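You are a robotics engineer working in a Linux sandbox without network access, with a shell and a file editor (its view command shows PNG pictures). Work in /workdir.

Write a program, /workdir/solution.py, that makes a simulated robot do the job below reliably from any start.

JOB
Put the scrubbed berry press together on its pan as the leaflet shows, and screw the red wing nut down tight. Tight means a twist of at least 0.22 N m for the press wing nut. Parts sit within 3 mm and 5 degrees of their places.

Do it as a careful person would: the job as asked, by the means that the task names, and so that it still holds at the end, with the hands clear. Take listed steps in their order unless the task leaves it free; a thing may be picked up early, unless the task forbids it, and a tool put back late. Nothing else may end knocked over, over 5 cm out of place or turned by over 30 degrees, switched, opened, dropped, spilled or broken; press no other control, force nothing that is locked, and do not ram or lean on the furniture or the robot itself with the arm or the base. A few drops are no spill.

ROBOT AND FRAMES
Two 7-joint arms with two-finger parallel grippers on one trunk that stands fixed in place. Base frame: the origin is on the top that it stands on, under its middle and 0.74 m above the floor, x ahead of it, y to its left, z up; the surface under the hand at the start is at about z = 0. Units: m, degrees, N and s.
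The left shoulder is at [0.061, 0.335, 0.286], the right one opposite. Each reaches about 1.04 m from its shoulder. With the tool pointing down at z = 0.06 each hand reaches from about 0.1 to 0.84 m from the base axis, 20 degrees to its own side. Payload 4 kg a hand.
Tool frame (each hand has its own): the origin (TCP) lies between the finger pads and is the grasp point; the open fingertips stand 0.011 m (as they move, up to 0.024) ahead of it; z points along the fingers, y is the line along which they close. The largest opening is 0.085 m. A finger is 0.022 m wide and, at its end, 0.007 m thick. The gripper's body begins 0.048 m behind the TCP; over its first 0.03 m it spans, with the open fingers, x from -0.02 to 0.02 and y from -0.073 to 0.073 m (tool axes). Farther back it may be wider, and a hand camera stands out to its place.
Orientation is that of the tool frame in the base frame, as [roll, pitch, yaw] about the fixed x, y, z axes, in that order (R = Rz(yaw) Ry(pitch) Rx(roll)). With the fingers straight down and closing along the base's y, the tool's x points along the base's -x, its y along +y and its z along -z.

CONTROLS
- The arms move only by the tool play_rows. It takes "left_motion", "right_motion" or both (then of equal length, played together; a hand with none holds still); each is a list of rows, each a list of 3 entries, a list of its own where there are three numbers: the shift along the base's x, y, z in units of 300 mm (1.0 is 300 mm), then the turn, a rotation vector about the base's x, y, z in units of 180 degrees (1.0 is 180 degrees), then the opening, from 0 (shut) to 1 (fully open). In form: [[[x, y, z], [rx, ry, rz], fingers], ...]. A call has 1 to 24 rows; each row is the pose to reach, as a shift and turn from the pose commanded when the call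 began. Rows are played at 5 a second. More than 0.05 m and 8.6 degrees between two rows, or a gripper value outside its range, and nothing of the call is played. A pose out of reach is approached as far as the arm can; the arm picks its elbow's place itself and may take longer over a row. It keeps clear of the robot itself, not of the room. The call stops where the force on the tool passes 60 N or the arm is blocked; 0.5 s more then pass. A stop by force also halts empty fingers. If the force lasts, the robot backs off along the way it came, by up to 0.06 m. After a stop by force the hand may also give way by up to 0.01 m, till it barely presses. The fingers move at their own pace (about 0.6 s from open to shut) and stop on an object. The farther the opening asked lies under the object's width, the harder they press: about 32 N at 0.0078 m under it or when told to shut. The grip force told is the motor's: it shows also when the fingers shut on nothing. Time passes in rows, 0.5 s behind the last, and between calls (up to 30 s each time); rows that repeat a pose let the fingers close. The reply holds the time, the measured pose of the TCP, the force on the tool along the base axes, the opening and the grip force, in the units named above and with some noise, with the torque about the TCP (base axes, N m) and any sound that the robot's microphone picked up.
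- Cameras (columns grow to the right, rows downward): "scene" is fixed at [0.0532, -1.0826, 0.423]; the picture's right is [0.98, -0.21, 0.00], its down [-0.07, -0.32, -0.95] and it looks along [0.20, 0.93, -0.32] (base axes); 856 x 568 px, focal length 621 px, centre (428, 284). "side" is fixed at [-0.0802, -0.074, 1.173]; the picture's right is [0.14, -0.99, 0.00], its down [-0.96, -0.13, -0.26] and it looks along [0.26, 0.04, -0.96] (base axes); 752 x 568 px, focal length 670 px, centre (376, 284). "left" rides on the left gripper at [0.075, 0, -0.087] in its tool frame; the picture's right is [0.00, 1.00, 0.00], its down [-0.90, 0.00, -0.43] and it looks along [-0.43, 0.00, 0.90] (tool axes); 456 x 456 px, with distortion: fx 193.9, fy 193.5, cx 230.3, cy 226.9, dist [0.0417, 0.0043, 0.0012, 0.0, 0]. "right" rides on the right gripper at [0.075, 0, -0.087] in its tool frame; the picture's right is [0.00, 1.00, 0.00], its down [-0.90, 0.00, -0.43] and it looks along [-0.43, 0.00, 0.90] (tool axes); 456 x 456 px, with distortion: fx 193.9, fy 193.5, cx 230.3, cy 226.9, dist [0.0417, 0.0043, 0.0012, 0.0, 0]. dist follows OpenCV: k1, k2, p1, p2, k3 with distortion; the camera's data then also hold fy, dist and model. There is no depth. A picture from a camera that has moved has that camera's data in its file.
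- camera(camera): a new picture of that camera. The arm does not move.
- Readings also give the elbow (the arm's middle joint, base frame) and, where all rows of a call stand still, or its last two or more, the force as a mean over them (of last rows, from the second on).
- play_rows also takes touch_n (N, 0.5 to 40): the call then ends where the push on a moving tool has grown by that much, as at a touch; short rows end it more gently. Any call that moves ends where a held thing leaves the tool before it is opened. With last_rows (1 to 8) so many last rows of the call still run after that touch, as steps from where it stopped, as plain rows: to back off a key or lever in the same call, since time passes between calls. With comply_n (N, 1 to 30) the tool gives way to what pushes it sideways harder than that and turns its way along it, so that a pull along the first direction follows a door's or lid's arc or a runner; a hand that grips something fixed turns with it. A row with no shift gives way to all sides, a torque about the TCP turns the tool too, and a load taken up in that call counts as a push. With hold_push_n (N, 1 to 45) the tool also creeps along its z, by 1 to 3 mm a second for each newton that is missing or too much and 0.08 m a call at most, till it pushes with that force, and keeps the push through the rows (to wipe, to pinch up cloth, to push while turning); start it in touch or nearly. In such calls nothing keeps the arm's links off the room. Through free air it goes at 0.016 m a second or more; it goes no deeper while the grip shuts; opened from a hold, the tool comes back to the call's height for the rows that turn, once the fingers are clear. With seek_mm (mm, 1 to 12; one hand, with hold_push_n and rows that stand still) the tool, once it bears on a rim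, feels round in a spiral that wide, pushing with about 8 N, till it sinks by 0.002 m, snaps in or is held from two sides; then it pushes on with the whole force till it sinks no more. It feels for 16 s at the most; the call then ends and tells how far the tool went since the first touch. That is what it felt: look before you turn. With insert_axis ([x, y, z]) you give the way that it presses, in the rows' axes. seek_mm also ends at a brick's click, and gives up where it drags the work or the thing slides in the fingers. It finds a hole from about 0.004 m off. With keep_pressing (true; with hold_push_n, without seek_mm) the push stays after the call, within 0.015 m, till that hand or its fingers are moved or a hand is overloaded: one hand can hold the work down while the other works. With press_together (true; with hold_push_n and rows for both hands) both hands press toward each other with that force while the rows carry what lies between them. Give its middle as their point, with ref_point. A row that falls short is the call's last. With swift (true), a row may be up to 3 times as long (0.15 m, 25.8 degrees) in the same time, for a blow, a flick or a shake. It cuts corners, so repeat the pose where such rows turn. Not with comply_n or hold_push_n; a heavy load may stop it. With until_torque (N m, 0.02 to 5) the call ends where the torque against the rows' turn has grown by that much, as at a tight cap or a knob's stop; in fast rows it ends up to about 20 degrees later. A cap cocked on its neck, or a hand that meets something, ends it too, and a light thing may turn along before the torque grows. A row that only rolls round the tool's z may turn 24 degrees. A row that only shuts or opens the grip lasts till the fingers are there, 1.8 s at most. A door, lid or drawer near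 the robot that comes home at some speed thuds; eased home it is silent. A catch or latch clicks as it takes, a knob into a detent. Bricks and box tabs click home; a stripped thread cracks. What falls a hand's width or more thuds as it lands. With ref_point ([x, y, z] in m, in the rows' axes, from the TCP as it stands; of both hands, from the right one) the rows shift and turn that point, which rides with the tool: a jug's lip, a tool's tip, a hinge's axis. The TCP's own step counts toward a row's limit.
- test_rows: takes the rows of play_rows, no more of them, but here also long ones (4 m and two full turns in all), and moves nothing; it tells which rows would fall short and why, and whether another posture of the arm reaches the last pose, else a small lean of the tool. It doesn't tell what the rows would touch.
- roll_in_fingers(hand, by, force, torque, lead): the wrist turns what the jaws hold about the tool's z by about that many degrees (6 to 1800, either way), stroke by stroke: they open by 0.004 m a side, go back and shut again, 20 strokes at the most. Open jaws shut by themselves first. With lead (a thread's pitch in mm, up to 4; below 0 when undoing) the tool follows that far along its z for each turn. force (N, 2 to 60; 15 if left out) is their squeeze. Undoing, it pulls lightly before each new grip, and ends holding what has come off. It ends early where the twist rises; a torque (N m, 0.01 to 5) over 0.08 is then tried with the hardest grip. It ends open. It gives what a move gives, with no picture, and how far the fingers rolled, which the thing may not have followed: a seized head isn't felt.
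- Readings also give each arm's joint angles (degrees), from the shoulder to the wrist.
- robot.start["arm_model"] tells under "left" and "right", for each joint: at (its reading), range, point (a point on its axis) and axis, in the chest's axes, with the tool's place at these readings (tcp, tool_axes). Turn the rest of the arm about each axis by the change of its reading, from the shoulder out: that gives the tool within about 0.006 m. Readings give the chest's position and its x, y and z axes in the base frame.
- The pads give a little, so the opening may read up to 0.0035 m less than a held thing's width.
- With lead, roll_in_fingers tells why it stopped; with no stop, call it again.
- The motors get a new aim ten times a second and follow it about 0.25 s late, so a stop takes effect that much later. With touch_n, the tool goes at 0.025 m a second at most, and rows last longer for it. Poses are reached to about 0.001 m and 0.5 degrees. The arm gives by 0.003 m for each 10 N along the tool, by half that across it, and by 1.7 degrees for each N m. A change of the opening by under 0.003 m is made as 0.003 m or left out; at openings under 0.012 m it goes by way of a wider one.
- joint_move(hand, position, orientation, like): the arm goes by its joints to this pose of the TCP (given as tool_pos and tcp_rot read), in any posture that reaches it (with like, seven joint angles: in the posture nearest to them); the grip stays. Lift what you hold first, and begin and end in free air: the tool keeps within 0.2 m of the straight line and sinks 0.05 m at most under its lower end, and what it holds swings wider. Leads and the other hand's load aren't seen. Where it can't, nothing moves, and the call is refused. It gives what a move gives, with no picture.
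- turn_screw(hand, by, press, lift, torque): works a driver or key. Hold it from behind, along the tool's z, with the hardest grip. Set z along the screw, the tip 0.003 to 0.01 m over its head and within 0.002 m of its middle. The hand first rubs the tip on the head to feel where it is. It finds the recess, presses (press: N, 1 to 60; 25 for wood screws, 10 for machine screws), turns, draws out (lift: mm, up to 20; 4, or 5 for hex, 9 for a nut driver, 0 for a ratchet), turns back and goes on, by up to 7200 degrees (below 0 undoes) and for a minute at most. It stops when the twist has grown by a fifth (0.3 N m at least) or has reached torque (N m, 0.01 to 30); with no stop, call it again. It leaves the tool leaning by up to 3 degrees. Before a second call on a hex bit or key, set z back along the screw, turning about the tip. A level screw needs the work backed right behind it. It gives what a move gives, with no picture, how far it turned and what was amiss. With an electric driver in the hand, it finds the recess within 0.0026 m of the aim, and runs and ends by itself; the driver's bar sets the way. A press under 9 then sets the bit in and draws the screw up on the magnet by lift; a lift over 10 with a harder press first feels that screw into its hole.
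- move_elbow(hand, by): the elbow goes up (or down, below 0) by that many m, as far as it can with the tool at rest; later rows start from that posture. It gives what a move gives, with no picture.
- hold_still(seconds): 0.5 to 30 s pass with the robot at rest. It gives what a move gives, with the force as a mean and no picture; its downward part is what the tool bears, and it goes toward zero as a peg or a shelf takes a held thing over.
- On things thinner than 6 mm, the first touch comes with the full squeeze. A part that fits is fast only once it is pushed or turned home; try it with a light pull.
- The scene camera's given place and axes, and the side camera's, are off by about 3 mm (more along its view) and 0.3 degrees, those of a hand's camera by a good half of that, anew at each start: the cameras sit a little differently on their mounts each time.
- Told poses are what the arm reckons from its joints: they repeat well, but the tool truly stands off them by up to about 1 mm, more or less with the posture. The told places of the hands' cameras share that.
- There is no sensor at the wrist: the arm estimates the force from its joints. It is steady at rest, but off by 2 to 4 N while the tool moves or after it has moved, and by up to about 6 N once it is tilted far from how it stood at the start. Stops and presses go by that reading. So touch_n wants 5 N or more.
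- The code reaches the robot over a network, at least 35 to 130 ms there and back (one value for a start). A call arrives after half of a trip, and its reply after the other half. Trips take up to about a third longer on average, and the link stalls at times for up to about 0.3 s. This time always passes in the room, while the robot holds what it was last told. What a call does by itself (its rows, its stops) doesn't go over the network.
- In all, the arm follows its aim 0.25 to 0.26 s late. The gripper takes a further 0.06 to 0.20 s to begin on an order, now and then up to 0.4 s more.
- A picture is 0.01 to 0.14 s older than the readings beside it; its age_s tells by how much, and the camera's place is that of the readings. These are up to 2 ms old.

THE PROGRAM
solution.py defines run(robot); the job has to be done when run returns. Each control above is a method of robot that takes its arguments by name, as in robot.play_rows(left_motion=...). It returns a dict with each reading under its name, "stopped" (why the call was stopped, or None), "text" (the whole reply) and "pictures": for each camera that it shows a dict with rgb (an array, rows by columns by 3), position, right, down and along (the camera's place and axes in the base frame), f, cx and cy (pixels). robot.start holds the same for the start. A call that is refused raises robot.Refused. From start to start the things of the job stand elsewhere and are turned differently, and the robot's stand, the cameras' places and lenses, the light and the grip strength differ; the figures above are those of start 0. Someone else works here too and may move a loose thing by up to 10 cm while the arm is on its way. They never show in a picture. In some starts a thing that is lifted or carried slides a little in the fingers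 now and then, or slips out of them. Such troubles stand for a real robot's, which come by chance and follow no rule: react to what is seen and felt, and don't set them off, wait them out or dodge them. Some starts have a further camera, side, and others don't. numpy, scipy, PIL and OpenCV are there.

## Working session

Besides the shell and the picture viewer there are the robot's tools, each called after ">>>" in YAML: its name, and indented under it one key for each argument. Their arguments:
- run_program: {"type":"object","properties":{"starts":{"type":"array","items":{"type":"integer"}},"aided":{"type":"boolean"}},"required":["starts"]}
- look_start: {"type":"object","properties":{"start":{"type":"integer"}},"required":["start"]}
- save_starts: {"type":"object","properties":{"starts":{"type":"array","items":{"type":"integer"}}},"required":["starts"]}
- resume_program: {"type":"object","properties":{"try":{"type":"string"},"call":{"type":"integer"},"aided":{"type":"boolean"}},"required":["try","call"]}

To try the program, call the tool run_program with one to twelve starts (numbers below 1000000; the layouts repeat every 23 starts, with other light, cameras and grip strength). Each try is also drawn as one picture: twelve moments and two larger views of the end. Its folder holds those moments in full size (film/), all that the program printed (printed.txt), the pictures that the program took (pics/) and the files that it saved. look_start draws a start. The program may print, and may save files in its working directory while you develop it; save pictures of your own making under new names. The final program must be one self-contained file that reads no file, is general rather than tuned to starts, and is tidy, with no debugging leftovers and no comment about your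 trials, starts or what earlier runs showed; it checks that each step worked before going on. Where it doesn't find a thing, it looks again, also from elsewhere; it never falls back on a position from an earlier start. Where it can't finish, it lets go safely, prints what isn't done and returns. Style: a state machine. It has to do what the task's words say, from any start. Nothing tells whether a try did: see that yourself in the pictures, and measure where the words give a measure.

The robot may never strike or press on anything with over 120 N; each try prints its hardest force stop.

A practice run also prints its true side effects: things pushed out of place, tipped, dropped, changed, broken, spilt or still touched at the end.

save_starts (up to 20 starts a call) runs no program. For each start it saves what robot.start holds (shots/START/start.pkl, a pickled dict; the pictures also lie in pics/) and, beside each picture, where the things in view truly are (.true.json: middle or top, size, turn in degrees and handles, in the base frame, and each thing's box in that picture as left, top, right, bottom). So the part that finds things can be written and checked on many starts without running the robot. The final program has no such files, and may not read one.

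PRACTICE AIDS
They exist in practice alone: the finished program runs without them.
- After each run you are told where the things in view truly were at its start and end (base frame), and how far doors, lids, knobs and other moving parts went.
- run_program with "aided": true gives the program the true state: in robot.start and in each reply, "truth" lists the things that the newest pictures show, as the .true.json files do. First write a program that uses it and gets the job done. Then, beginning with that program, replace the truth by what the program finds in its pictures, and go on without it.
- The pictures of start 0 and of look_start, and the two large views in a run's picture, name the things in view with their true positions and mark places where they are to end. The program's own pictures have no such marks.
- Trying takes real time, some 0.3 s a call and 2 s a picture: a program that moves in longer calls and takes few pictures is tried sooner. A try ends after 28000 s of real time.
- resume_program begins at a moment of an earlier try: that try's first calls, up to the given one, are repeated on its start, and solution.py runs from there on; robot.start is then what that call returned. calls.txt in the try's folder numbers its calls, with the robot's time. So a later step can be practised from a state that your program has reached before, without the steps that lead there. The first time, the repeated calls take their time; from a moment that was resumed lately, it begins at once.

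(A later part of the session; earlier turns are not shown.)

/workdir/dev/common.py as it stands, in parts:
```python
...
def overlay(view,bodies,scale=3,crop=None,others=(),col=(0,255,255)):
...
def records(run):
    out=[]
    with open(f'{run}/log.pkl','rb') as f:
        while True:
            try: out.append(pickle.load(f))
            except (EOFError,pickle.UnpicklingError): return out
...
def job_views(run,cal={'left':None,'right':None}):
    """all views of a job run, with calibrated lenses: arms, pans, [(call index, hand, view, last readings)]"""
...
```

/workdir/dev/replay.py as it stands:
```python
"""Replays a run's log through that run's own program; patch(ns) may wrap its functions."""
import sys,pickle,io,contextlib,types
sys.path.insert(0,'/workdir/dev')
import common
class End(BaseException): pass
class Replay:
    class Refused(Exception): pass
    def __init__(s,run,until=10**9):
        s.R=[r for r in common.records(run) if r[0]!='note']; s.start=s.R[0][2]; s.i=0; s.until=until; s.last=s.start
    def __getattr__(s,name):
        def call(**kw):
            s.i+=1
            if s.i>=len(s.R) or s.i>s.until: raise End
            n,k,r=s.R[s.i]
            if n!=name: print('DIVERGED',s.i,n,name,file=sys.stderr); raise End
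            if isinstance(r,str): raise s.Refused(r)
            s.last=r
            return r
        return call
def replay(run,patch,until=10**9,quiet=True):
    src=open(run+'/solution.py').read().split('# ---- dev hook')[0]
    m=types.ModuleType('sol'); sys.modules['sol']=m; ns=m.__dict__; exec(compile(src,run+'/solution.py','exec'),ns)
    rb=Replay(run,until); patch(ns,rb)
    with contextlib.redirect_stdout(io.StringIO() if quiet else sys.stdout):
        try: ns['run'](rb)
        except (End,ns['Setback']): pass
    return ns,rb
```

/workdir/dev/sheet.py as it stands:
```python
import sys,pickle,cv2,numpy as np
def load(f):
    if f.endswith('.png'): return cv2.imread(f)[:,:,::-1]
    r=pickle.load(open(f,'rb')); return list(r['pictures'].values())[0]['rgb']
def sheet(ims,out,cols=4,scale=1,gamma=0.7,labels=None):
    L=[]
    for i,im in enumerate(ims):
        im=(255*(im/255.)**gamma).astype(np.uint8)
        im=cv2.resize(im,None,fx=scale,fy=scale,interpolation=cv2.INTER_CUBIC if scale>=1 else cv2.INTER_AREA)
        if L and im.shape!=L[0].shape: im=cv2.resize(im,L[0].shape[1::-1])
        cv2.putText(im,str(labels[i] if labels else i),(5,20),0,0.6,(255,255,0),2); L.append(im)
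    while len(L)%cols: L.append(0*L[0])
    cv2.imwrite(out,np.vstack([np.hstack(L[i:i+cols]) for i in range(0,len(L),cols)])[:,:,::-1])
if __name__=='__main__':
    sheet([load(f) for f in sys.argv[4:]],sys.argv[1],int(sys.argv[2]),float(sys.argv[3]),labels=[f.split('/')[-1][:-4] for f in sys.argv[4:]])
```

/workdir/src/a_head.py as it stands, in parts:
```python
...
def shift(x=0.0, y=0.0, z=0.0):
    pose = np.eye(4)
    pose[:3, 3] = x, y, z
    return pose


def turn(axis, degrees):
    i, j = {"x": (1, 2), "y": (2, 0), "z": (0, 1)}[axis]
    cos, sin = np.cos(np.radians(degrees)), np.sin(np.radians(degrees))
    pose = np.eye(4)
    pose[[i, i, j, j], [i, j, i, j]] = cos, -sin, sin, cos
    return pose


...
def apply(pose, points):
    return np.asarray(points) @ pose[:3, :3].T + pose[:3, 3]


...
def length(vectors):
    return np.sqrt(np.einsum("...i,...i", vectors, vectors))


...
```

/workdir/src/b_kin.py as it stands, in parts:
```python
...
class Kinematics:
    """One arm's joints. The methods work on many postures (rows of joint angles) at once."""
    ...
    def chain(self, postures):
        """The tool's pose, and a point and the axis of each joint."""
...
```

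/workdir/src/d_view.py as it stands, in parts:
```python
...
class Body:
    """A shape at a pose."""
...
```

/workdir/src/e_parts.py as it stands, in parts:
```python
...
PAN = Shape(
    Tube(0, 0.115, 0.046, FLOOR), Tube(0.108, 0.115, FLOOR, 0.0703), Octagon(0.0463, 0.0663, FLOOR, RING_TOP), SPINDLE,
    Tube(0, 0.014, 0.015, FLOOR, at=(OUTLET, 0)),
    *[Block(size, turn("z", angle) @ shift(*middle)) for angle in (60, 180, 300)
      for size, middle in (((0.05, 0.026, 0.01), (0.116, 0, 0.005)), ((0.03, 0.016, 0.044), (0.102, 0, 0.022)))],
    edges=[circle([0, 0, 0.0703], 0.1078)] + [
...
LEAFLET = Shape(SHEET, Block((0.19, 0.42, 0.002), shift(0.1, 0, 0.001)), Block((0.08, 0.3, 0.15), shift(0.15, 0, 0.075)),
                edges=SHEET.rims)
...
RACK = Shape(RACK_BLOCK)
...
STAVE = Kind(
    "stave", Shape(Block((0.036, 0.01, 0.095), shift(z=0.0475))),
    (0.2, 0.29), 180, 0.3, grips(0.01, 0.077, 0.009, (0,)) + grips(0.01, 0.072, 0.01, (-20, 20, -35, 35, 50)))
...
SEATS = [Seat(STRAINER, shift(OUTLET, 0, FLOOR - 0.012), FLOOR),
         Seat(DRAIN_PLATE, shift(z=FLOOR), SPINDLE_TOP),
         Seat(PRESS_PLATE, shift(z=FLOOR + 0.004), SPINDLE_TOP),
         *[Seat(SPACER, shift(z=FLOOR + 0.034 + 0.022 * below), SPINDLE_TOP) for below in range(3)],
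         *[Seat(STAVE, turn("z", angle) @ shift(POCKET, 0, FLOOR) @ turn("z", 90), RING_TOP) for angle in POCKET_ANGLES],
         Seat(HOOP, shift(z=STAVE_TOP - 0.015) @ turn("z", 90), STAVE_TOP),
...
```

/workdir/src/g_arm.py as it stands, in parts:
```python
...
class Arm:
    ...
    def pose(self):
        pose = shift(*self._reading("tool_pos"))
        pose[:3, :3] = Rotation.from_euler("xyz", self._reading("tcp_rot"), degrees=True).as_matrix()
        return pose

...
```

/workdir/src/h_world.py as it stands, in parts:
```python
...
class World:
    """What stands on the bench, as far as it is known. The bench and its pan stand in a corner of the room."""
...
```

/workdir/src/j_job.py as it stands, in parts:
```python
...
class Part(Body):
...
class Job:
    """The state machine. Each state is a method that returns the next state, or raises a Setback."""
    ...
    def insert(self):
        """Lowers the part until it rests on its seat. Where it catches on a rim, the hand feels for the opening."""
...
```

View /workdir/start0/pics/000_scene.png

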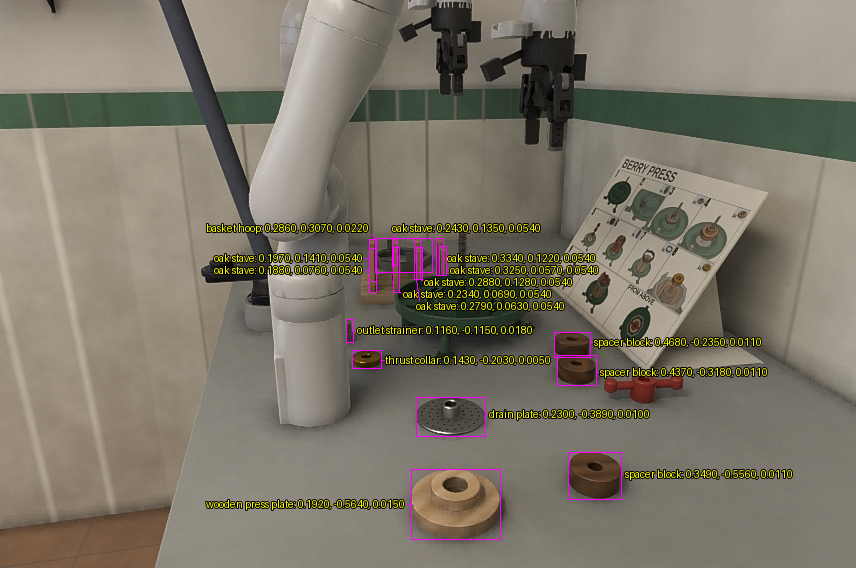

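```bash
cd /workdir; cat > dev/t1.py <<'E'
from common import *
for s in (0,5,7,12,20):
    tr=json.load(open(f'/workdir/shots/{s}/pics/000_left.true.json'))['things']
    S=[t for t in tr if t['name']=='oak stave']
    c=np.mean([t['centre'] for t in S],0); y=S[0]['yaw']
    print(s,[t['yaw'] for t in S],(apply(turn('z',-y),np.array([t['centre'] for t in S])-c)*1e3).round(1)[:,:2].tolist())
print(S[0]); print([t['name'] for t in tr])
E
python3 dev/t1.py; for r in runs/013_*; do echo $r; grep -E 'sight stave' $r/printed.txt | awk '{e=$0; sub(/.*err \[/,"",e); split(e,a,/[],]/); d=sqrt(a[1]^2+a[2]^2); if (d>1.8 || $4=="False") print}' | cut -c1-120| head -12; done
```

```text
0 [-98.0, -98.0, -98.0, -98.0, -98.0, -98.0, -98.0, -98.0] [[-32.8, -69.2], [-33.3, -22.9], [-32.6, 22.7], [-33.1, 69.1], [32.8, -69.1], [33.3, -22.6], [33.0, 22.8], [32.6, 69.2]]
5 [-92.0, -92.0, -92.0, -92.0, -92.0, -92.0, -92.0, -92.0] [[-32.6, -69.2], [-33.2, -23.2], [-32.8, 22.9], [-33.4, 68.9], [33.4, -68.9], [32.8, -22.9], [33.2, 23.2], [32.6, 69.2]]
7 [-83.0, -83.0, -83.0, -83.0, -83.0, -83.0, -83.0, -83.0] [[-32.9, -69.3], [-33.3, -22.9], [-32.6, 23.4], [-33.1, 68.8], [32.6, -69.2], [33.2, -23.0], [32.8, 23.4], [33.4, 68.7]]
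12 [-117.0, -117.0, -117.0, -117.0, -117.0, -117.0, -117.0, -117.0] [[-33.0, -69.0], [-32.9, -22.9], [-32.8, 23.1], [-33.6, 68.7], [33.2, -69.0], [33.3, -22.9], [33.4, 23.2], [32.6, 68.8]]
20 [-94.0, -94.0, -94.0, -94.0, -94.0, -94.0, -94.0, -94.0] [[-32.9, -68.6], [-33.1, -23.5], [-33.3, 22.6], [-32.5, 68.8], [33.3, -69.0], [33.1, -22.9], [32.8, 23.2], [32.6, 69.3]]
{'name': 'oak stave', 'centre': [0.272, 0.402, 0.054], 'size': [0.036, 0.01, 0.095], 'yaw': -94.0, 'tilt': 0, 'foot_top_z': [0.006, 0.101], 'box': [248, 149, 271, 159]}
['outlet strainer', 'drain plate', 'wooden press plate', 'spacer block', 'spacer block', 'spacer block', 'thrust collar', 'oak stave', 'oak stave', 'oak stave', 'oak stave', 'oak stave', 'oak stave', 'oak stave', 'oak stave', 'basket hoop']
runs/013_start0
@377 sight stave True [0.6, 90.0] [-1.7, 1.7]
@434 sight stave True [0.62, 68.0] [0.5, -0.0] err [-8.5, -10.4, 7.7] tilt 80
runs/013_start1
runs/013_start10
@216 sight stave True [0.57, 96.0] [0.0, 3.0] err [-1.1, 2.9, -0.5] tilt 0
@241 sight stave True [0.59, 96.0] [-0.4, 2.4] err [-1.1, 2.0, -0.5] tilt 0
@243 sight stave True [0.72, 96.0] [-0.1, -0.1] err [-1.2, 1.9, -0.5] tilt 0
@271 sight stave True [0.84, 96.0] [0.4, 4.2] err [0.3, 3.9, -0.5] tilt 0
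@345 sight stave True [0.43, 68.0] [1.4, -4.0]
@396 sight stave True [0.37, 69.0] [3.5, 2.2]
@402 sight stave False [0.28, 88.0] [0.0, 0.0] err [0.4, 0.1, -0.5] tilt 0
runs/013_start13
@244 sight stave True [0.79, 96.0] [1.2, 4.7] err [0.9, 3.4, -0.5] tilt 0
@246 sight stave True [0.82, 96.0] [0.1, 0.4] err [1.0, 3.8, -0.5] tilt 0
@265 sight stave True [0.68, 98.0] [-1.9, 3.3] err [-1.5, 2.7, -11.8] tilt 12
@273 sight stave True [0.72, 96.0] [1.3, 5.1] err [0.8, 3.8, -0.5] tilt 0
@304 sight stave True [0.69, 96.0] [1.1, 4.4] err [0.6, 2.8, -0.5] tilt 0
@324 sight stave True [0.52, 73.0] [0.8, -0.2]
runs/013_start20
@232 sight stave True [0.63, 84.0] [-4.7, 3.8] err [-3.6, 2.9, -0.5] tilt 0
@351 sight stave False [0.16, 74.0] [0.0, 0.0]
@377 sight stave True [0.34, 67.0] [4.6, 3.6] err [-4.0, 13.4, 23.7] tilt 90
@404 sight stave False [0.12, 53.0] [0.0, 0.0]
runs/013_start3
@195 sight stave True [0.77, 96.0] [0.3, -1.3] err [-0.4, -2.1, -0.5] tilt 0
runs/013_start4
@194 sight stave True [0.55, 86.0] [1.8, 2.5] err [1.0, 2.0, -0.5] tilt 0
@196 sight stave True [0.47, 92.0] [0.5, 1.0] err [1.6, 3.1, -0.5] tilt 0
@198 sight stave True [0.58, 96.0] [-0.6, -1.0] err [1.0, 2.1, -0.5] tilt 0
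@268 sight stave True [0.32, 68.0] [-2.9, -1.0]
@375 sight stave True [0.65, 93.0] [-3.3, 2.8]
runs/013_start5
@292 sight stave True [0.77, 97.0] [-3.1, -3.4] err [-11.2, -1.3, -5.5] tilt 39
@391 sight stave True [0.81, 96.0] [2.9, 4.4] err [0.7, -3.0, -3.3] tilt 10
@441 sight stave True [0.82, 75.0] [-0.6, -1.4] err [-0.9, -1.8, -0.5] tilt 0
```

```bash
cd /workdir; cat > dev/t2.py <<'E'
from common import *
ims=[];lab=[]
for run,idx in (('013_start10',(216,271,402)),('013_start13',(244,246,273)),('013_start5',(260,448))):
    arms,P,V=job_views('runs/'+run)
    for i,h,v,r in V:
        if i in idx:
            S=[t for t in r['truth'] if t['name']=='oak stave']
            t=min(S,key=lambda t:length(np.array(t['centre'][:2])-v.tool[:2,3]))
            b=Body(STAVE.shape,shift(*t['centre'])@turn('z',t['yaw'])@shift(z=-0.048))
            ims.append(overlay(v,[b],3,140)); lab.append(f'{run[9:]}@{i}')
sheet(ims,'v/o.png',4,1,0.7,lab)
E
python3 dev/t2.py
```

```text
(no output)
```

View /workdir/v/o.png

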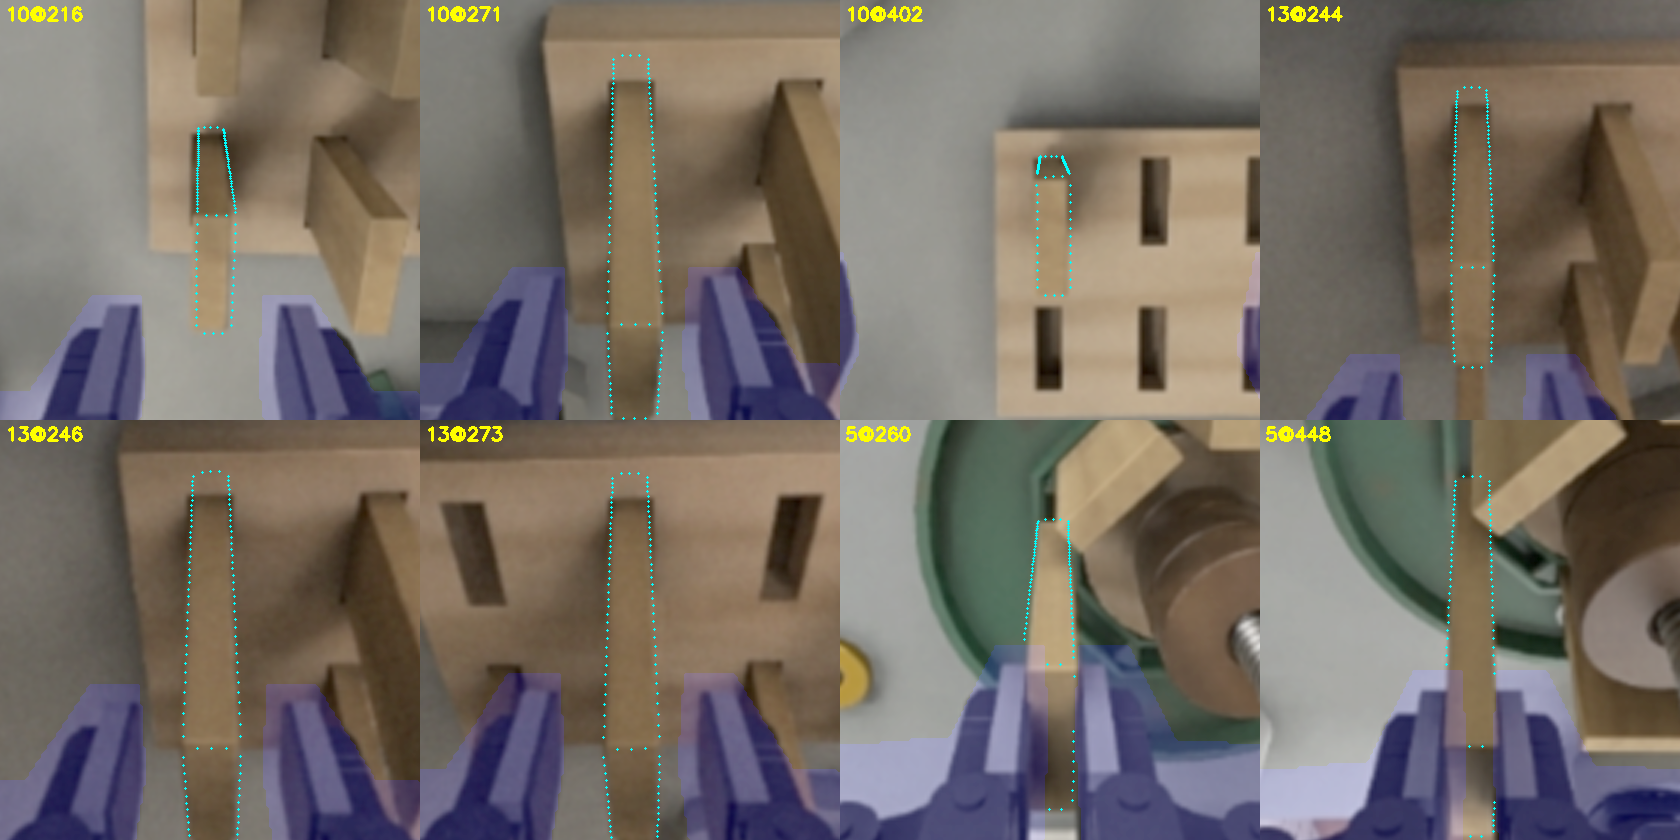

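```bash
cd /workdir; grep -E '^   #(56[4-9]|57[0-9]|61[4-9]|62[0-9]) ' runs/013_start5/printed.txt | cut -c1-420
```

```text
   #564 camera {'camera': 'right'} 
   #565 1085.9s(1160) play_ r 4  [0.3105, 0.0722, 0.2348] [-179.7, -1.9, -142.1] F [0.0, 1.0, -1.2] T [-0.22, 0.03, 0.09] w 0.0303 41.7 q [56, 27, -3, 84, 1, 70, 159]   
   #566 1087.3s(1161) play_ r 4  [0.3109, 0.0717, 0.2358] [179.9, -1.7, -142.1] F [-2.0, 1.4, -1.1] T [-0.26, -0.22, 0.15] w 0.0303 41.6 q [55, 27, -3, 85, 1, 70, 159]   
   #567 1088.6s(1163) play_ r 4  [0.3109, 0.0714, 0.2348] [179.9, -1.7, -142.1] F [-2.9, 0.9, -2.5] T [-0.17, -0.46, 0.14] w 0.0303 41.4 q [55, 27, -3, 85, 1, 70, 159]   
   #568 1090.3s(1165) play_ r 7 {'touch_n': 6} [0.3109, 0.0711, 0.2192] [179.9, -1.7, -142.1] F [-0.5, 0.1, -2.0] T [-0.11, 0.04, 0.18] w 0.0303 41.7 q [55, 28, -4, 87, 1, 67, 159] stopped in row 6 (right hand): the force on the tool changed by as much as was asked; the commanded pose now lies on the row's line, as far along as the tool got {'stopped in row 6 (right hand)': "the force on the tool changed by as much a
   #569 1094.9s(1171) play_ r 8 {'hold_push_n': 4, 'until_torque': 0.45} [0.3099, 0.0723, 0.2193] [-178.7, 1.2, 64.3] F [-1.5, 1.2, 2.0] T [-0.13, -0.13, 0.16] w 0.0303 41.6 q [74, 29, 26, 88, -14, 68, 19]   
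   #570 1098.0s(1176) play_ r 5 {'hold_push_n': 4, 'until_torque': 0.45} [0.31, 0.072, 0.219] [178.5, 0.7, -31.7] F [-2.7, 0.7, -0.5] T [-0.11, -0.18, 0.05] w 0.0303 41.7 q [87, 33, 47, 88, -25, 72, -67]   
   #571 1099.5s(1177) play_ r 3  [0.3106, 0.0715, 0.218] [178.5, 0.7, -31.7] F [-1.1, 0.0, 0.5] T [-0.11, -0.02, 0.12] w 0.0433 0.3 q [87, 33, 47, 88, -25, 72, -67]   
   #572 1100.5s(1178) play_ r 2  [0.3104, 0.0716, 0.2464] [178.6, 0.7, -31.7] F [-1.4, -0.1, -1.3] T [0.01, -0.07, -0.19] w 0.0433 0.1 q [87, 31, 48, 85, -24, 76, -68]   
   #573 1102.9s(1179) play_ r 8  [0.3114, 0.0717, 0.2463] [-178.3, 0.1, 112.5] F [-1.8, 0.2, 0.1] T [-0.05, -0.23, 0.03] w 0.0433 0.1 q [21, 43, -69, 82, 39, 83, 22]   
   #574 1104.0s(1180) play_ r 2  [0.3107, 0.0719, 0.2456] [-178.5, -0.8, 148.7] F [-2.0, 0.9, 0.1] T [-0.22, -0.34, 0.11] w 0.0433 0.1 q [19, 53, -86, 82, 52, 92, 48]   
   #575 1105.8s(1181) play_ r 6 {'touch_n': 8.0} [0.3104, 0.0717, 0.2178] [-178.5, -0.7, 148.5] F [-1.0, 0.6, 0.1] T [-0.24, -0.08, 0.1] w 0.0433 0.1 q [19, 55, -84, 85, 53, 89, 47]   
   #576 1107.3s(1183) play_ r 3  [0.3136, 0.0744, 0.2196] [-179.3, -0.6, 148.3] F [5.2, 7.8, 2.7] T [-0.08, -0.47, -0.02] w 0.0303 41.5 q [19, 55, -84, 85, 54, 88, 47]   
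   #577 1112.5s(1189) play_ r 7 {'hold_push_n': 4, 'until_torque': 0.45} [0.3146, 0.0746, 0.2154] [-179.8, 0.9, 11.9] F [4.6, 5.7, 3.1] T [-0.08, -0.24, 0.12] w 0.0303 42.0 q [29, 36, -47, 86, 26, 70, -68]   
   #578 1114.2s(1191) play_ r 3  [0.3146, 0.0747, 0.2153] [-179.8, 0.9, 11.9] F [-1.8, 1.6, -0.8] T [-0.35, -0.11, 0.13] w 0.0433 0.1 q [29, 36, -47, 86, 26, 70, -68]   
   #579 1115.2s(1192) play_ r 2  [0.3097, 0.0713, 0.2405] [179.5, 1.6, 11.8] F [-2.5, 0.1, -0.5] T [-0.16, -0.31, -0.15] w 0.0433 0.2 q [29, 34, -48, 83, 24, 75, -67]   
   #614 1185.4s(1263) play_ r 6 {'touch_n': 8.0} [0.3095, 0.0711, 0.1871] [-179.5, -1.3, -161.7] F [0.2, -1.1, 0.7] T [0.01, 0.22, 0.28] w 0.0429 0.0 q [19, 67, -96, 89, 66, 96, 88]   
   #615 1186.9s(1265) play_ r 3  [0.3087, 0.0725, 0.1888] [-179.9, -1.2, -161.6] F [-2.2, 2.1, 2.5] T [0.03, -0.09, 0.07] w 0.0311 42.0 q [19, 67, -96, 89, 66, 96, 88]   
   #616 1193.8s(1297) play_ r 8 {'hold_push_n': 4, 'until_torque': 0.45} [0.3194, 0.0786, 0.1884] [-179.8, -0.3, 40.2] F [15.8, 16.8, 3.8] T [-0.12, -0.56, 0.27] w 0.0311 41.8 q [24, 43, -59, 88, 38, 70, -49]   
   #617 1194.9s(1304) play_ r 1 {'hold_push_n': 4, 'until_torque': 0.45} [0.3204, 0.0765, 0.1882] [-179.9, -0.2, 20.4] F [15.8, 10.7, 7.2] T [-0.15, -0.52, 0.24] w 0.0311 41.9 q [27, 40, -53, 88, 34, 68, -65]   
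   #618 1196.8s(1309) play_ r 3  [0.3204, 0.0766, 0.1882] [-179.9, -0.2, 20.3] F [-1.2, 0.0, 0.1] T [-0.13, 0.01, 0.05] w 0.0437 0.1 q [27, 40, -53, 88, 34, 68, -65]   
   #619 1197.7s(1310) play_ r 2  [0.3096, 0.0709, 0.2113] [179.9, 1.3, 20.7] F [-0.2, 0.8, -2.7] T [-0.2, 0.05, 0.02] w 0.0437 0.0 q [26, 38, -54, 87, 31, 72, -64]   
   #620 1200.5s(1312) play_ r 8  [0.3099, 0.0711, 0.2108] [-179.3, -0.6, 164.8] F [0.4, 2.5, -1.0] T [-0.31, -0.16, 0.01] w 0.0437 0.5 q [18, 58, -88, 87, 57, 90, 60]   
   #621 1201.7s(1313) play_ r 2  [0.3094, 0.0714, 0.2108] [179.9, -1.1, -159.2] F [-0.8, 1.2, -0.1] T [-0.08, -0.21, -0.04] w 0.0437 0.4 q [19, 64, -96, 87, 63, 96, 92]   
   #622 1204.0s(1317) play_ r 6 {'touch_n': 8.0} [0.3089, 0.0713, 0.185] [179.6, -0.9, -159.4] F [-1.2, 0.7, 0.6] T [-0.13, -0.2, 0.09] w 0.0437 0.2 q [18, 65, -94, 90, 64, 93, 91] stopped in row 6 (right hand): the force on the tool changed by as much as was asked; the commanded pose now lies on the row's line, as far along as the tool got {'stopped in row 6 (right hand)': "the force on the tool changed by as much a
   #623 1205.9s(1324) play_ r 3  [0.3095, 0.0727, 0.1885] [179.8, -1.0, -159.3] F [0.0, 1.4, 5.6] T [-0.11, -0.12, -0.02] w 0.0311 40.3 q [19, 65, -94, 89, 64, 94, 91]   
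   #624 1210.1s(1336) play_ r 8 {'hold_push_n': 4, 'until_torque': 0.45} [0.3119, 0.0793, 0.1886] [-179.9, -1.5, 121.5] F [-0.8, 0.9, -2.0] T [-0.24, -0.08, -0.09] w 0.0311 39.6 q [19, 53, -77, 89, 51, 79, 21] stopped in row 5 (right hand): the torque grew by the amount asked; the commanded pose is now the measured one {'stopped in row 5 (right hand)': 'the torque grew by the amount asked; the commanded pose is now t
   #625 1211.7s(1340) hold_ r 0 {'seconds': 1} [0.3119, 0.0793, 0.1886] [-179.9, -1.5, 121.7] F [-0.6, 0.1, -2.1] T [-0.17, -0.02, -0.06] w 0.0311 39.8 q [19, 53, -77, 89, 51, 79, 21]   
   #626 1213.0s(1343) play_ r 3  [0.3119, 0.0792, 0.1886] [-179.9, -1.5, 121.9] F [-1.3, -0.4, -1.3] T [-0.09, -0.15, 0.11] w 0.0392 0.1 q [19, 53, -77, 89, 51, 79, 22]   
   #627 1214.6s(1343) play_ r 5  [0.3116, 0.0789, 0.2288] [-180.0, -1.6, 121.9] F [-2.2, -0.2, -0.4] T [-0.12, -0.14, -0.13] w 0.0396 0.0 q [19, 50, -79, 85, 48, 83, 24]   
   #628 1215.6s(1344) play_ r 2  [0.3113, 0.079, 0.2583] [-180.0, -1.6, 121.9] F [0.1, 1.0, -2.4] T [-0.21, 0.17, -0.04] w 0.0614 0.1 q [19, 48, -81, 82, 47, 87, 25]   
   #629 camera {'camera': 'right'} 
```

```bash
cd /workdir; ls runs/013_start5/pics | tail -12; python3 - <<'E'
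import sys; sys.path.insert(0,'dev')
from common import *
R=[r for r in records('runs/013_start5') if r[0]!='note']
print(R[624][2]['text'][:1500])
print({k:type(v).__name__ for k,v in R[0][2].items()})
E
```

```text
600_right.json
600_right.png
602_right.json
602_right.png
604_right.json
604_right.png
612_right.json
612_right.png
615_right.json
615_right.png
682_right.json
682_right.png
time_s: 1210.1
left_tool_pos: [0.2999, 0.5047, 0.4202]
left_tcp_rot: [179.9, 0.2, 149.9]
left_wrist_force: [0.8, 0.8, 0.7]
left_ft_torque: [-0.2, -0.04, -0.09]
left_gripper_width: 0.074
left_grip_force: 0.0
left_joint angles: [-32.8, -2.5, 3.5, 88.2, 0.0, 94.1, -113.7]
left_elbow: [0.042, 0.3251, 0.7058]
right_tool_pos: [0.3119, 0.0793, 0.1886]
right_tcp_rot: [-179.9, -1.5, 121.5]
right_wrist_force: [-0.8, 0.9, -2.0]
right_ft_torque: [-0.24, -0.08, -0.09]
right_gripper_width: 0.0311
right_grip_force: 39.6
right_joint angles: [18.9, 52.8, -77.2, 89.1, 51.3, 79.0, 21.3]
right_elbow: [0.377, -0.233, 0.5449]
right joints allow a turn about the tool's z of: [290.0, -170.0]
chest position: [0.0001, 0.0001, 0.2855]
chest axes: [[1.0, 0.0, 0.0], [0.0, 1.0, 0.0], [0.0, 0.0, 1.0]]
stopped in row 5 (right hand): the torque grew by the amount asked; the commanded pose is now the measured one
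{'stopped': 'NoneType', 'text': 'str', 'time_s': 'float', 'left_tool_pos': 'list', 'left_tcp_rot': 'list', 'left_wrist_force': 'list', 'left_ft_torque': 'list', 'left_gripper_width': 'float', 'left_grip_force': 'float', 'left_joint angles': 'list', 'left_elbow': 'list', 'right_tool_pos': 'list', 'right_tcp_rot': 'list', 'right_wrist_force': 'list', 'right_ft_torque': 'list', 'right_gripper_width': 'float', 'right_grip_force': 'float', 'right_joint angles': 'list', 'right_elbow': 'list', 'chest position': 'list', 'chest axes': 'list', 'truth': 'list', 'pictures': 'dict', 'arm_model': 'dict'}
```

```bash
cd /workdir; grep -v '^$' runs/013_start1/printed.txt | grep -n -m1 'REFUSED'; grep -v '^$' runs/013_start1/printed.txt | grep -B12 -A8 -m1 'REFUSED' | cut -c1-260; python3 - <<'E'
import sys; sys.path.insert(0,'dev')
from common import *
R=[r for r in records('runs/013_start1') if r[0]!='note']
for i,(n,kw,r) in enumerate(R):
    if isinstance(r,str): print(i,np.round(kw['position'],3),np.round(kw['orientation']),np.round(kw['like']),r)
E
grep -c REFUSED runs/01*/printed.txt | grep -v ':0'
```

```text
64:   #52 joint_move REFUSED it found no way there; nothing moved
   #43 camera {'camera': 'left'} 
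@43 sight strainer True [0.46, 57.0] [-0.5, 0.2] err [-0.8, -0.3, -1.5] tilt 0
   #44 122.2s(196) play_ l 11 {'touch_n': 8.0} [0.2027, -0.2673, 0.0879] [-179.9, 20.1, 30.2] F [0.9, -0.9, 1.0] T [0.04, 0.06, -0.03] w 0.0452 0.1 q [67, 51, 0, 71, -24, 57, -84]   
   #45 camera {'camera': 'left'} 
@45 sight strainer True [0.49, 81.0] [0.3, 0.1] err [-0.5, -0.2, -1.5] tilt 0
   #46 124.8s(198) play_ l 10 {'touch_n': 8.0} [0.2026, -0.2679, 0.0425] [-179.9, 20.1, 30.1] F [0.1, 0.3, 1.1] T [-0.15, -0.01, 0.06] w 0.0452 0.1 q [66, 55, -1, 73, -25, 52, -81]   
   #47 camera {'camera': 'left'} 
@47 sight strainer True [0.58, 94.0] [-2.1, -1.3] err [-2.6, -1.5, -1.5] tilt 0
   #48 126.0s(200) play_ l 2  [0.2013, -0.2691, 0.0435] [180.0, 20.1, 30.1] F [0.9, 1.8, -0.1] T [-0.27, 0.22, -0.01] w 0.0452 0.0 q [66, 55, 0, 73, -25, 52, -82]   
   #49 127.6s(201) play_ l 3  [0.2005, -0.2684, 0.0431] [-179.9, 20.1, 30.2] F [0.2, 0.4, 0.0] T [-0.15, 0.34, -0.05] w 0.0248 25.6 q [66, 55, 0, 73, -25, 52, -82]   
   #50 128.9s(202) play_ l 4  [0.2008, -0.2686, 0.084] [-179.9, 20.1, 30.1] F [0.4, -0.8, -1.3] T [0.08, 0.33, -0.19] w 0.0248 24.9 q [67, 52, 0, 72, -24, 57, -84]   
   #51 130.7s(204) play_ l 6  [0.2007, -0.2687, 0.3101] [-179.8, 20.1, 30.2] F [0.3, -0.5, -1.0] T [0.0, 0.13, -0.13] w 0.0248 24.5 q [68, 42, 2, 48, -21, 88, -96]   
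   #52 joint_move REFUSED it found no way there; nothing moved
Setback in carry: joint_move was refused: it found no way there; nothing moved
   #53 joint_move REFUSED it found no way there; nothing moved
Setback in carry: joint_move was refused: it found no way there; nothing moved
   #54 joint_move REFUSED it found no way there; nothing moved
Setback in carry: joint_move was refused: it found no way there; nothing moved
   #55 joint_move REFUSED it found no way there; nothing moved
Setback in carry: joint_move was refused: it found no way there; nothing moved
   #56 joint_move REFUSED it found no way there; nothing moved
52 [ 0.381 -0.331  0.493] [-147.  -34.  -92.] [ 66.  34. -16.  44.  35.  66.   1.] it found no way there; nothing moved
53 [ 0.381 -0.331  0.493] [-147.  -34.  -92.] [ 66.  34. -16.  44.  35.  66.   1.] it found no way there; nothing moved
54 [ 0.381 -0.331  0.493] [-147.  -34.  -92.] [ 66.  34. -16.  44.  35.  66.   1.] it found no way there; nothing moved
55 [ 0.381 -0.331  0.493] [-147.  -34.  -92.] [ 66.  34. -16.  44.  35.  66.   1.] it found no way there; nothing moved
56 [ 0.381 -0.331  0.493] [-147.  -34.  -92.] [ 66.  34. -16.  44.  35.  66.   1.] it found no way there; nothing moved
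57 [ 0.381 -0.331  0.493] [-147.  -34.  -92.] [ 66.  34. -16.  44.  35.  66.   1.] it found no way there; nothing moved
58 [ 0.381 -0.331  0.493] [-147.  -34.  -92.] [ 66.  34. -16.  44.  35.  66.   1.] it found no way there; nothing moved
59 [ 0.381 -0.331  0.493] [-147.  -34.  -92.] [ 66.  34. -16.  44.  35.  66.   1.] it found no way there; nothing moved
60 [ 0.381 -0.331  0.493] [-147.  -34.  -92.] [ 66.  34. -16.  44.  35.  66.   1.] it found no way there; nothing moved
61 [ 0.381 -0.331  0.493] [-147.  -34.  -92.] [ 66.  34. -16.  44.  35.  66.   1.] it found no way there; nothing moved
runs/013_start1/printed.txt:10
runs/013_start13/printed.txt:10
```

```bash
cd /workdir; grep -v '^$' runs/013_start13/printed.txt | grep -B4 -A1 -m1 'REFUSED' | cut -c1-260; python3 - <<'E'
import sys; sys.path.insert(0,'dev')
from common import *
for run in ('013_start1','013_start13'):
  R=[r for r in records('runs/'+run) if r[0]!='note']
  for i,(n,kw,r) in enumerate(R):
    if isinstance(r,str):
        print(i,kw['hand'],np.round(kw['position'],3),np.round(kw['orientation']),np.round(kw['like']),r)
        p=R[i-1][2]; print({k:v for k,v in p.items() if 'elbow' in k or 'pos' in k or 'angles' in k or 'rot' in k})
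        K={h:Kinematics(R[0][2],h) for h in('left','right')}
        h=kw['hand']; o='left' if h=='right' else 'right'
        a,b=np.radians(p[h+'_joint angles']),np.radians(kw['like'])
        T,P,_=K[h].chain(np.linspace(a,b,6)); print(T[:,:3,3]); print(P[-1]); print(K[o].chain(np.radians(p[o+'_joint angles'])[None])[1][0])
        break
E
```

```text
   #333 628.5s(667) play_ r 3  [0.3118, 0.3175, 0.1055] [179.8, 19.9, -98.8] F [0.0, -0.6, 0.4] T [-0.02, -0.09, 0.27] w 0.01 22.5 q [44, 60, -51, 70, -128, -51, -17]   
   #334 630.1s(669) play_ r 5  [0.3114, 0.3174, 0.1456] [179.8, 19.9, -99.3] F [-0.2, -1.6, -0.5] T [0.14, -0.03, 0.26] w 0.01 22.8 q [44, 58, -53, 67, -130, -55, -15]   
   #335 631.9s(670) play_ r 5  [0.3118, 0.3161, 0.3098] [179.8, 19.9, -99.3] F [-2.3, -2.0, 0.8] T [0.21, -0.43, 0.06] w 0.01 23.0 q [47, 51, -59, 48, -136, -78, -6]   
   #336 635.0s(673) joint r 0 {'like': [47, 40, -38, 61, -97, -31, -46]} [0.4794, 0.3979, 0.493] [-134.5, 63.0, -79.9] F [-3.7, -2.8, 1.2] T [0.05, 0.12, 0.11] w 0.01 23.2 q [48, 39, -36, 62, -98, -30, -46]   
   #337 joint_move REFUSED it found no way there; nothing moved
Setback in carry: joint_move was refused: it found no way there; nothing moved
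52 left [ 0.381 -0.331  0.493] [-147.  -34.  -92.] [ 66.  34. -16.  44.  35.  66.   1.] it found no way there; nothing moved
{'left_tool_pos': [0.2007, -0.2687, 0.3101], 'left_tcp_rot': [-179.8, 20.1, 30.2], 'left_joint angles': [67.6, 41.6, 2.0, 48.4, -21.3, 88.1, -95.9], 'left_elbow': [0.1721, 0.0738, 0.6011], 'right_tool_pos': [0.2999, -0.5563, 0.42], 'right_tcp_rot': [-180.0, 0.1, 89.9], 'right_joint angles': [-6.6, 1.5, 38.6, 84.6, -0.8, 94.2, 135.0], 'right_elbow': [0.074, -0.3381, 0.7061], 'chest position': [-0.0, -0.0001, 0.2858]}
[[ 0.2002 -0.2688  0.3097]
 [ 0.2411 -0.2779  0.3217]
 [ 0.2823 -0.2899  0.3462]
 [ 0.321  -0.3038  0.3834]
 [ 0.3547 -0.3181  0.4328]
 [ 0.3808 -0.3311  0.4931]]
[[ 0.0601  0.3299  0.1575]
 [ 0.065   0.3321  0.2858]
 [ 0.1178  0.2276  0.4608]
 [ 0.1584  0.1196  0.6367]
 [ 0.1962 -0.0798  0.6852]
 [ 0.2184 -0.1805  0.7092]
 [ 0.3061 -0.262   0.5923]]
[[ 0.0599 -0.3301  0.1575]
 [ 0.0593 -0.3355  0.2858]
 [ 0.064  -0.3424  0.4961]
 [ 0.074  -0.3385  0.7063]
 [ 0.2252 -0.4814  0.7215]
 [ 0.2999 -0.5561  0.7294]
 [ 0.2998 -0.5563  0.562 ]]
337 right [0.395 0.376 0.494] [-128.   60.  -46.] [ 47.  28. -17.  75. -58.  15. -86.] it found no way there; nothing moved
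{'left_tool_pos': [0.3, 0.5044, 0.4202], 'left_tcp_rot': [-179.9, -0.2, 149.7], 'left_joint angles': [-28.1, -2.4, 7.6, 88.1, 0.4, 94.4, -114.0], 'left_elbow': [0.0429, 0.3271, 0.7059], 'right_tool_pos': [0.4794, 0.3979, 0.493], 'right_tcp_rot': [-134.5, 63.0, -79.9], 'right_joint angles': [47.7, 39.2, -36.1, 61.6, -97.5, -30.5, -46.4], 'right_elbow': [0.2419, -0.14, 0.6139], 'chest position': [-0.0001, -0.0001, 0.2859]}
[[0.4796 0.3976 0.4932]
 [0.4719 0.4051 0.5225]
 [0.4554 0.4087 0.5381]
 [0.4344 0.4066 0.5379]
 [0.4131 0.3964 0.5224]
 [0.3949 0.3758 0.4937]]
[[ 0.0598 -0.3301  0.1576]
 [ 0.0638 -0.3338  0.2859]
 [ 0.137  -0.2649  0.4709]
 [ 0.2    -0.1887  0.6567]
 [ 0.286  -0.0039  0.6128]
 [ 0.3326  0.0885  0.5902]
 [ 0.3664  0.244   0.5381]]
[[0.06   0.3299 0.1576]
 [0.0574 0.3346 0.2859]
 [0.0467 0.3361 0.4961]
 [0.0426 0.3268 0.7064]
 [0.2151 0.4429 0.722 ]
 [0.301  0.5044 0.7298]
 [0.3006 0.5042 0.5623]]
```

```bash
cd /workdir; python3 - <<'E'
import sys; sys.path.insert(0,'dev')
from common import *
from sheet import load
S=(1,2,6,7,8,11,12,14,19)
sheet([load(f'shots/{s}/pics/000_scene.png') for s in S],'v/o.png',3,0.62,0.8,S)
E
```

```text
(no output)
```

View /workdir/v/o.png

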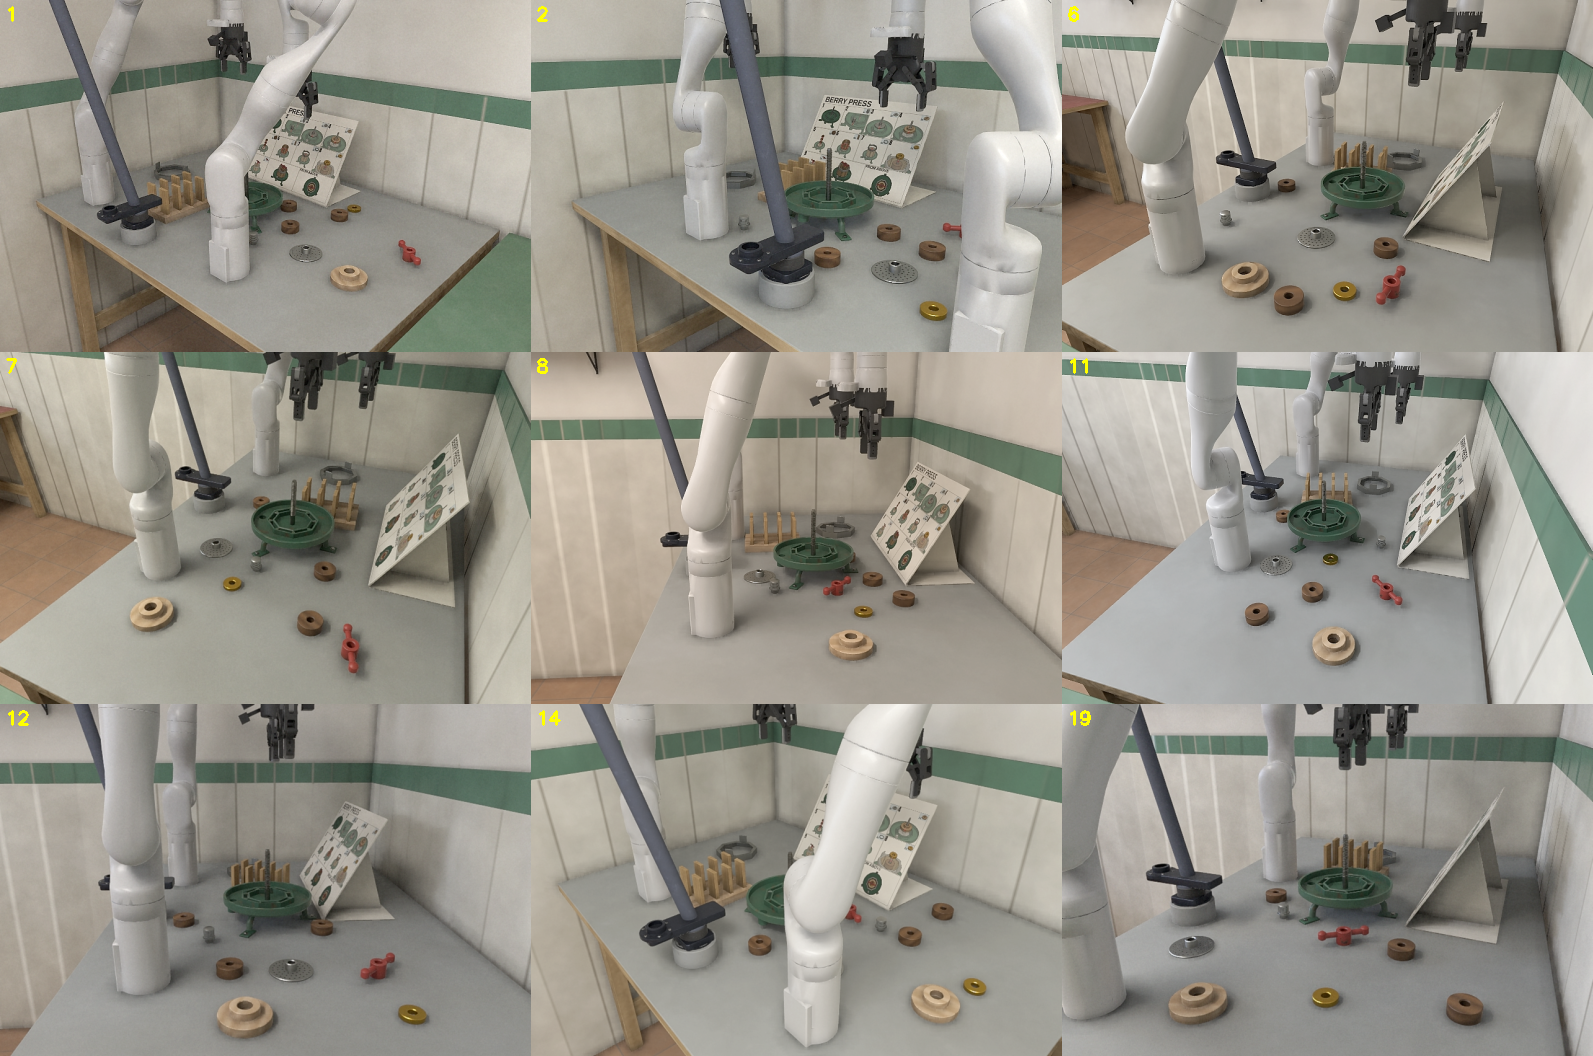

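```bash
cd /workdir; sed -n '1,3p;193,198p' runs/013_start5/calls.txt | cut -c1-200; grep -E '^   #19[3-7] ' runs/013_start5/printed.txt | cut -c1-150
cat > dev/mkstate.py <<'E'
"""mkstate.py RUN CALL -> dev/state.py: the job's state at that call, for experiments that are resumed there"""
from replay import *
import base64,zlib
run,n=sys.argv[1],int(sys.argv[2]); J=[]
def patch(ns,rb):
    f=ns['Job'].__init__
    def g(s,r): J.append(s); f(s,r)
    ns['Job'].__init__=g
ns,rb=replay(run,patch,n); j=J[0]; L=lambda a:a.tolist()
st={k:v for k,v in rb.start.items() if k not in('pictures','truth','text')}
D=dict(start=st,lens={a.hand:(L(a.lens.mount),L(a.lens.cast)) for a in j.arms},pans={a.hand:L(p.pose) for a,p in j.pans.items()},pan=L(j.world.pan.pose),
  leaflet=L(j.world.furniture[-1].pose),rack=L(j.rack.pose),active=j.active and j.active.hand,
  parts=[(p.kind.name,L(p.pose),ns['SEATS'].index(p.seat) if p.seat else None) for p in j.parts],
  task=j.task and (j.parts.index(j.task.part),ns['SEATS'].index(j.task.seat) if j.task.seat in ns['SEATS'] else None))
open('/workdir/dev/state.py','w').write('import pickle,base64,zlib\nSTATE=pickle.loads(zlib.decompress(base64.b64decode(%r)))\n'%base64.b64encode(zlib.compress(pickle.dumps(D))).decode()+'''
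def resumed(robot):
    D=STATE; robot.start={**D['start'],**robot.start,'arm_model':D['start']['arm_model'],'pictures':{}}
    j=Job(robot); A={a.hand:a for a in j.arms}; K={s.kind.name:s.kind for s in SEATS}
    for h,a in A.items(): a.lens.mount,a.lens.cast=map(np.array,D['lens'][h]); j.pans[a]=Body(PAN,np.array(D['pans'][h]))
    j.world=w=World(j.arms,Body(PAN,np.array(D['pan']))); w.furniture.append(Body(LEAFLET,np.array(D['leaflet'])))
    j.rack=Body(RACK,np.array(D['rack'])); j.active=A.get(D['active'])
    j.parts=[Part(K[k].shape,np.array(p),K[k],None if s is None else SEATS[s]) for k,p,s in D['parts']]
    if D['task'] and D['task'][1] is not None and length(j.parts[D['task'][0]].pose[:2,3]-w.pan.pose[:2,3])<.1: j.parts[D['task'][0]].seat=SEATS[D['task'][1]]
    w.things+=j.parts+[j.rack]
    return j
''')
print([(k,s) for k,p,s in D['parts']],D['active'],D['task'])
E
python3 dev/mkstate.py runs/013_start5 195
```

```text
1 2.5 s joint_move
2 4.5 s joint_move
3 9.2 s joint_move
193 365.6 s play_rows
194 365.6 s camera
195 366.9 s play_rows
196 370.8 s joint_move
197 372.6 s joint_move
198 374.2 s play_rows
   #193 365.6s(429) play_ l 2  [0.3133, 0.0701, 0.2281] [179.9, -27.8, 75.0] F [0.0, -0.7, -0.8] T [0.36, -0.09, -0.02] w 0.0847 0.0 q [62, 26, 2, 95,
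   #194 camera {'camera': 'left'} 
   #195 366.9s(431) play_ l 3  [0.3132, 0.0698, 0.3102] [179.9, -27.9, 74.9] F [-0.5, -0.7, -2.1] T [0.52, -0.21, -0.22] w 0.0847 0.0 q [63, 21, 2, 86
   #196 370.8s(435) joint l 0 {'like': [37, 18, 1, 87, 9, 85, -119]} [0.3964, 0.1417, 0.3018] [-175.3, -13.3, 80.3] F [-0.7, -0.7, -0.3] T [0.19, -0.1
   #197 372.6s(436) joint l 0 {'like': [12, 15, 0, 88, 0, 77, -100]} [0.4694, 0.243, 0.31] [180.0, 0.0, 87.8] F [-0.3, -0.1, 0.3] T [0.02, -0.28, -0.0
[('stave', None), ('stave', None), ('stave', None), ('stave', None), ('stave', None), ('stave', None), ('stave', None), ('stave', None), ('press plate', 2), ('wing nut', None), ('collar', None), ('spacer', 3), ('spacer', 4), ('spacer', 5), ('hoop', None), ('drain plate', 1), ('strainer', 0)] left (0, 6)
```

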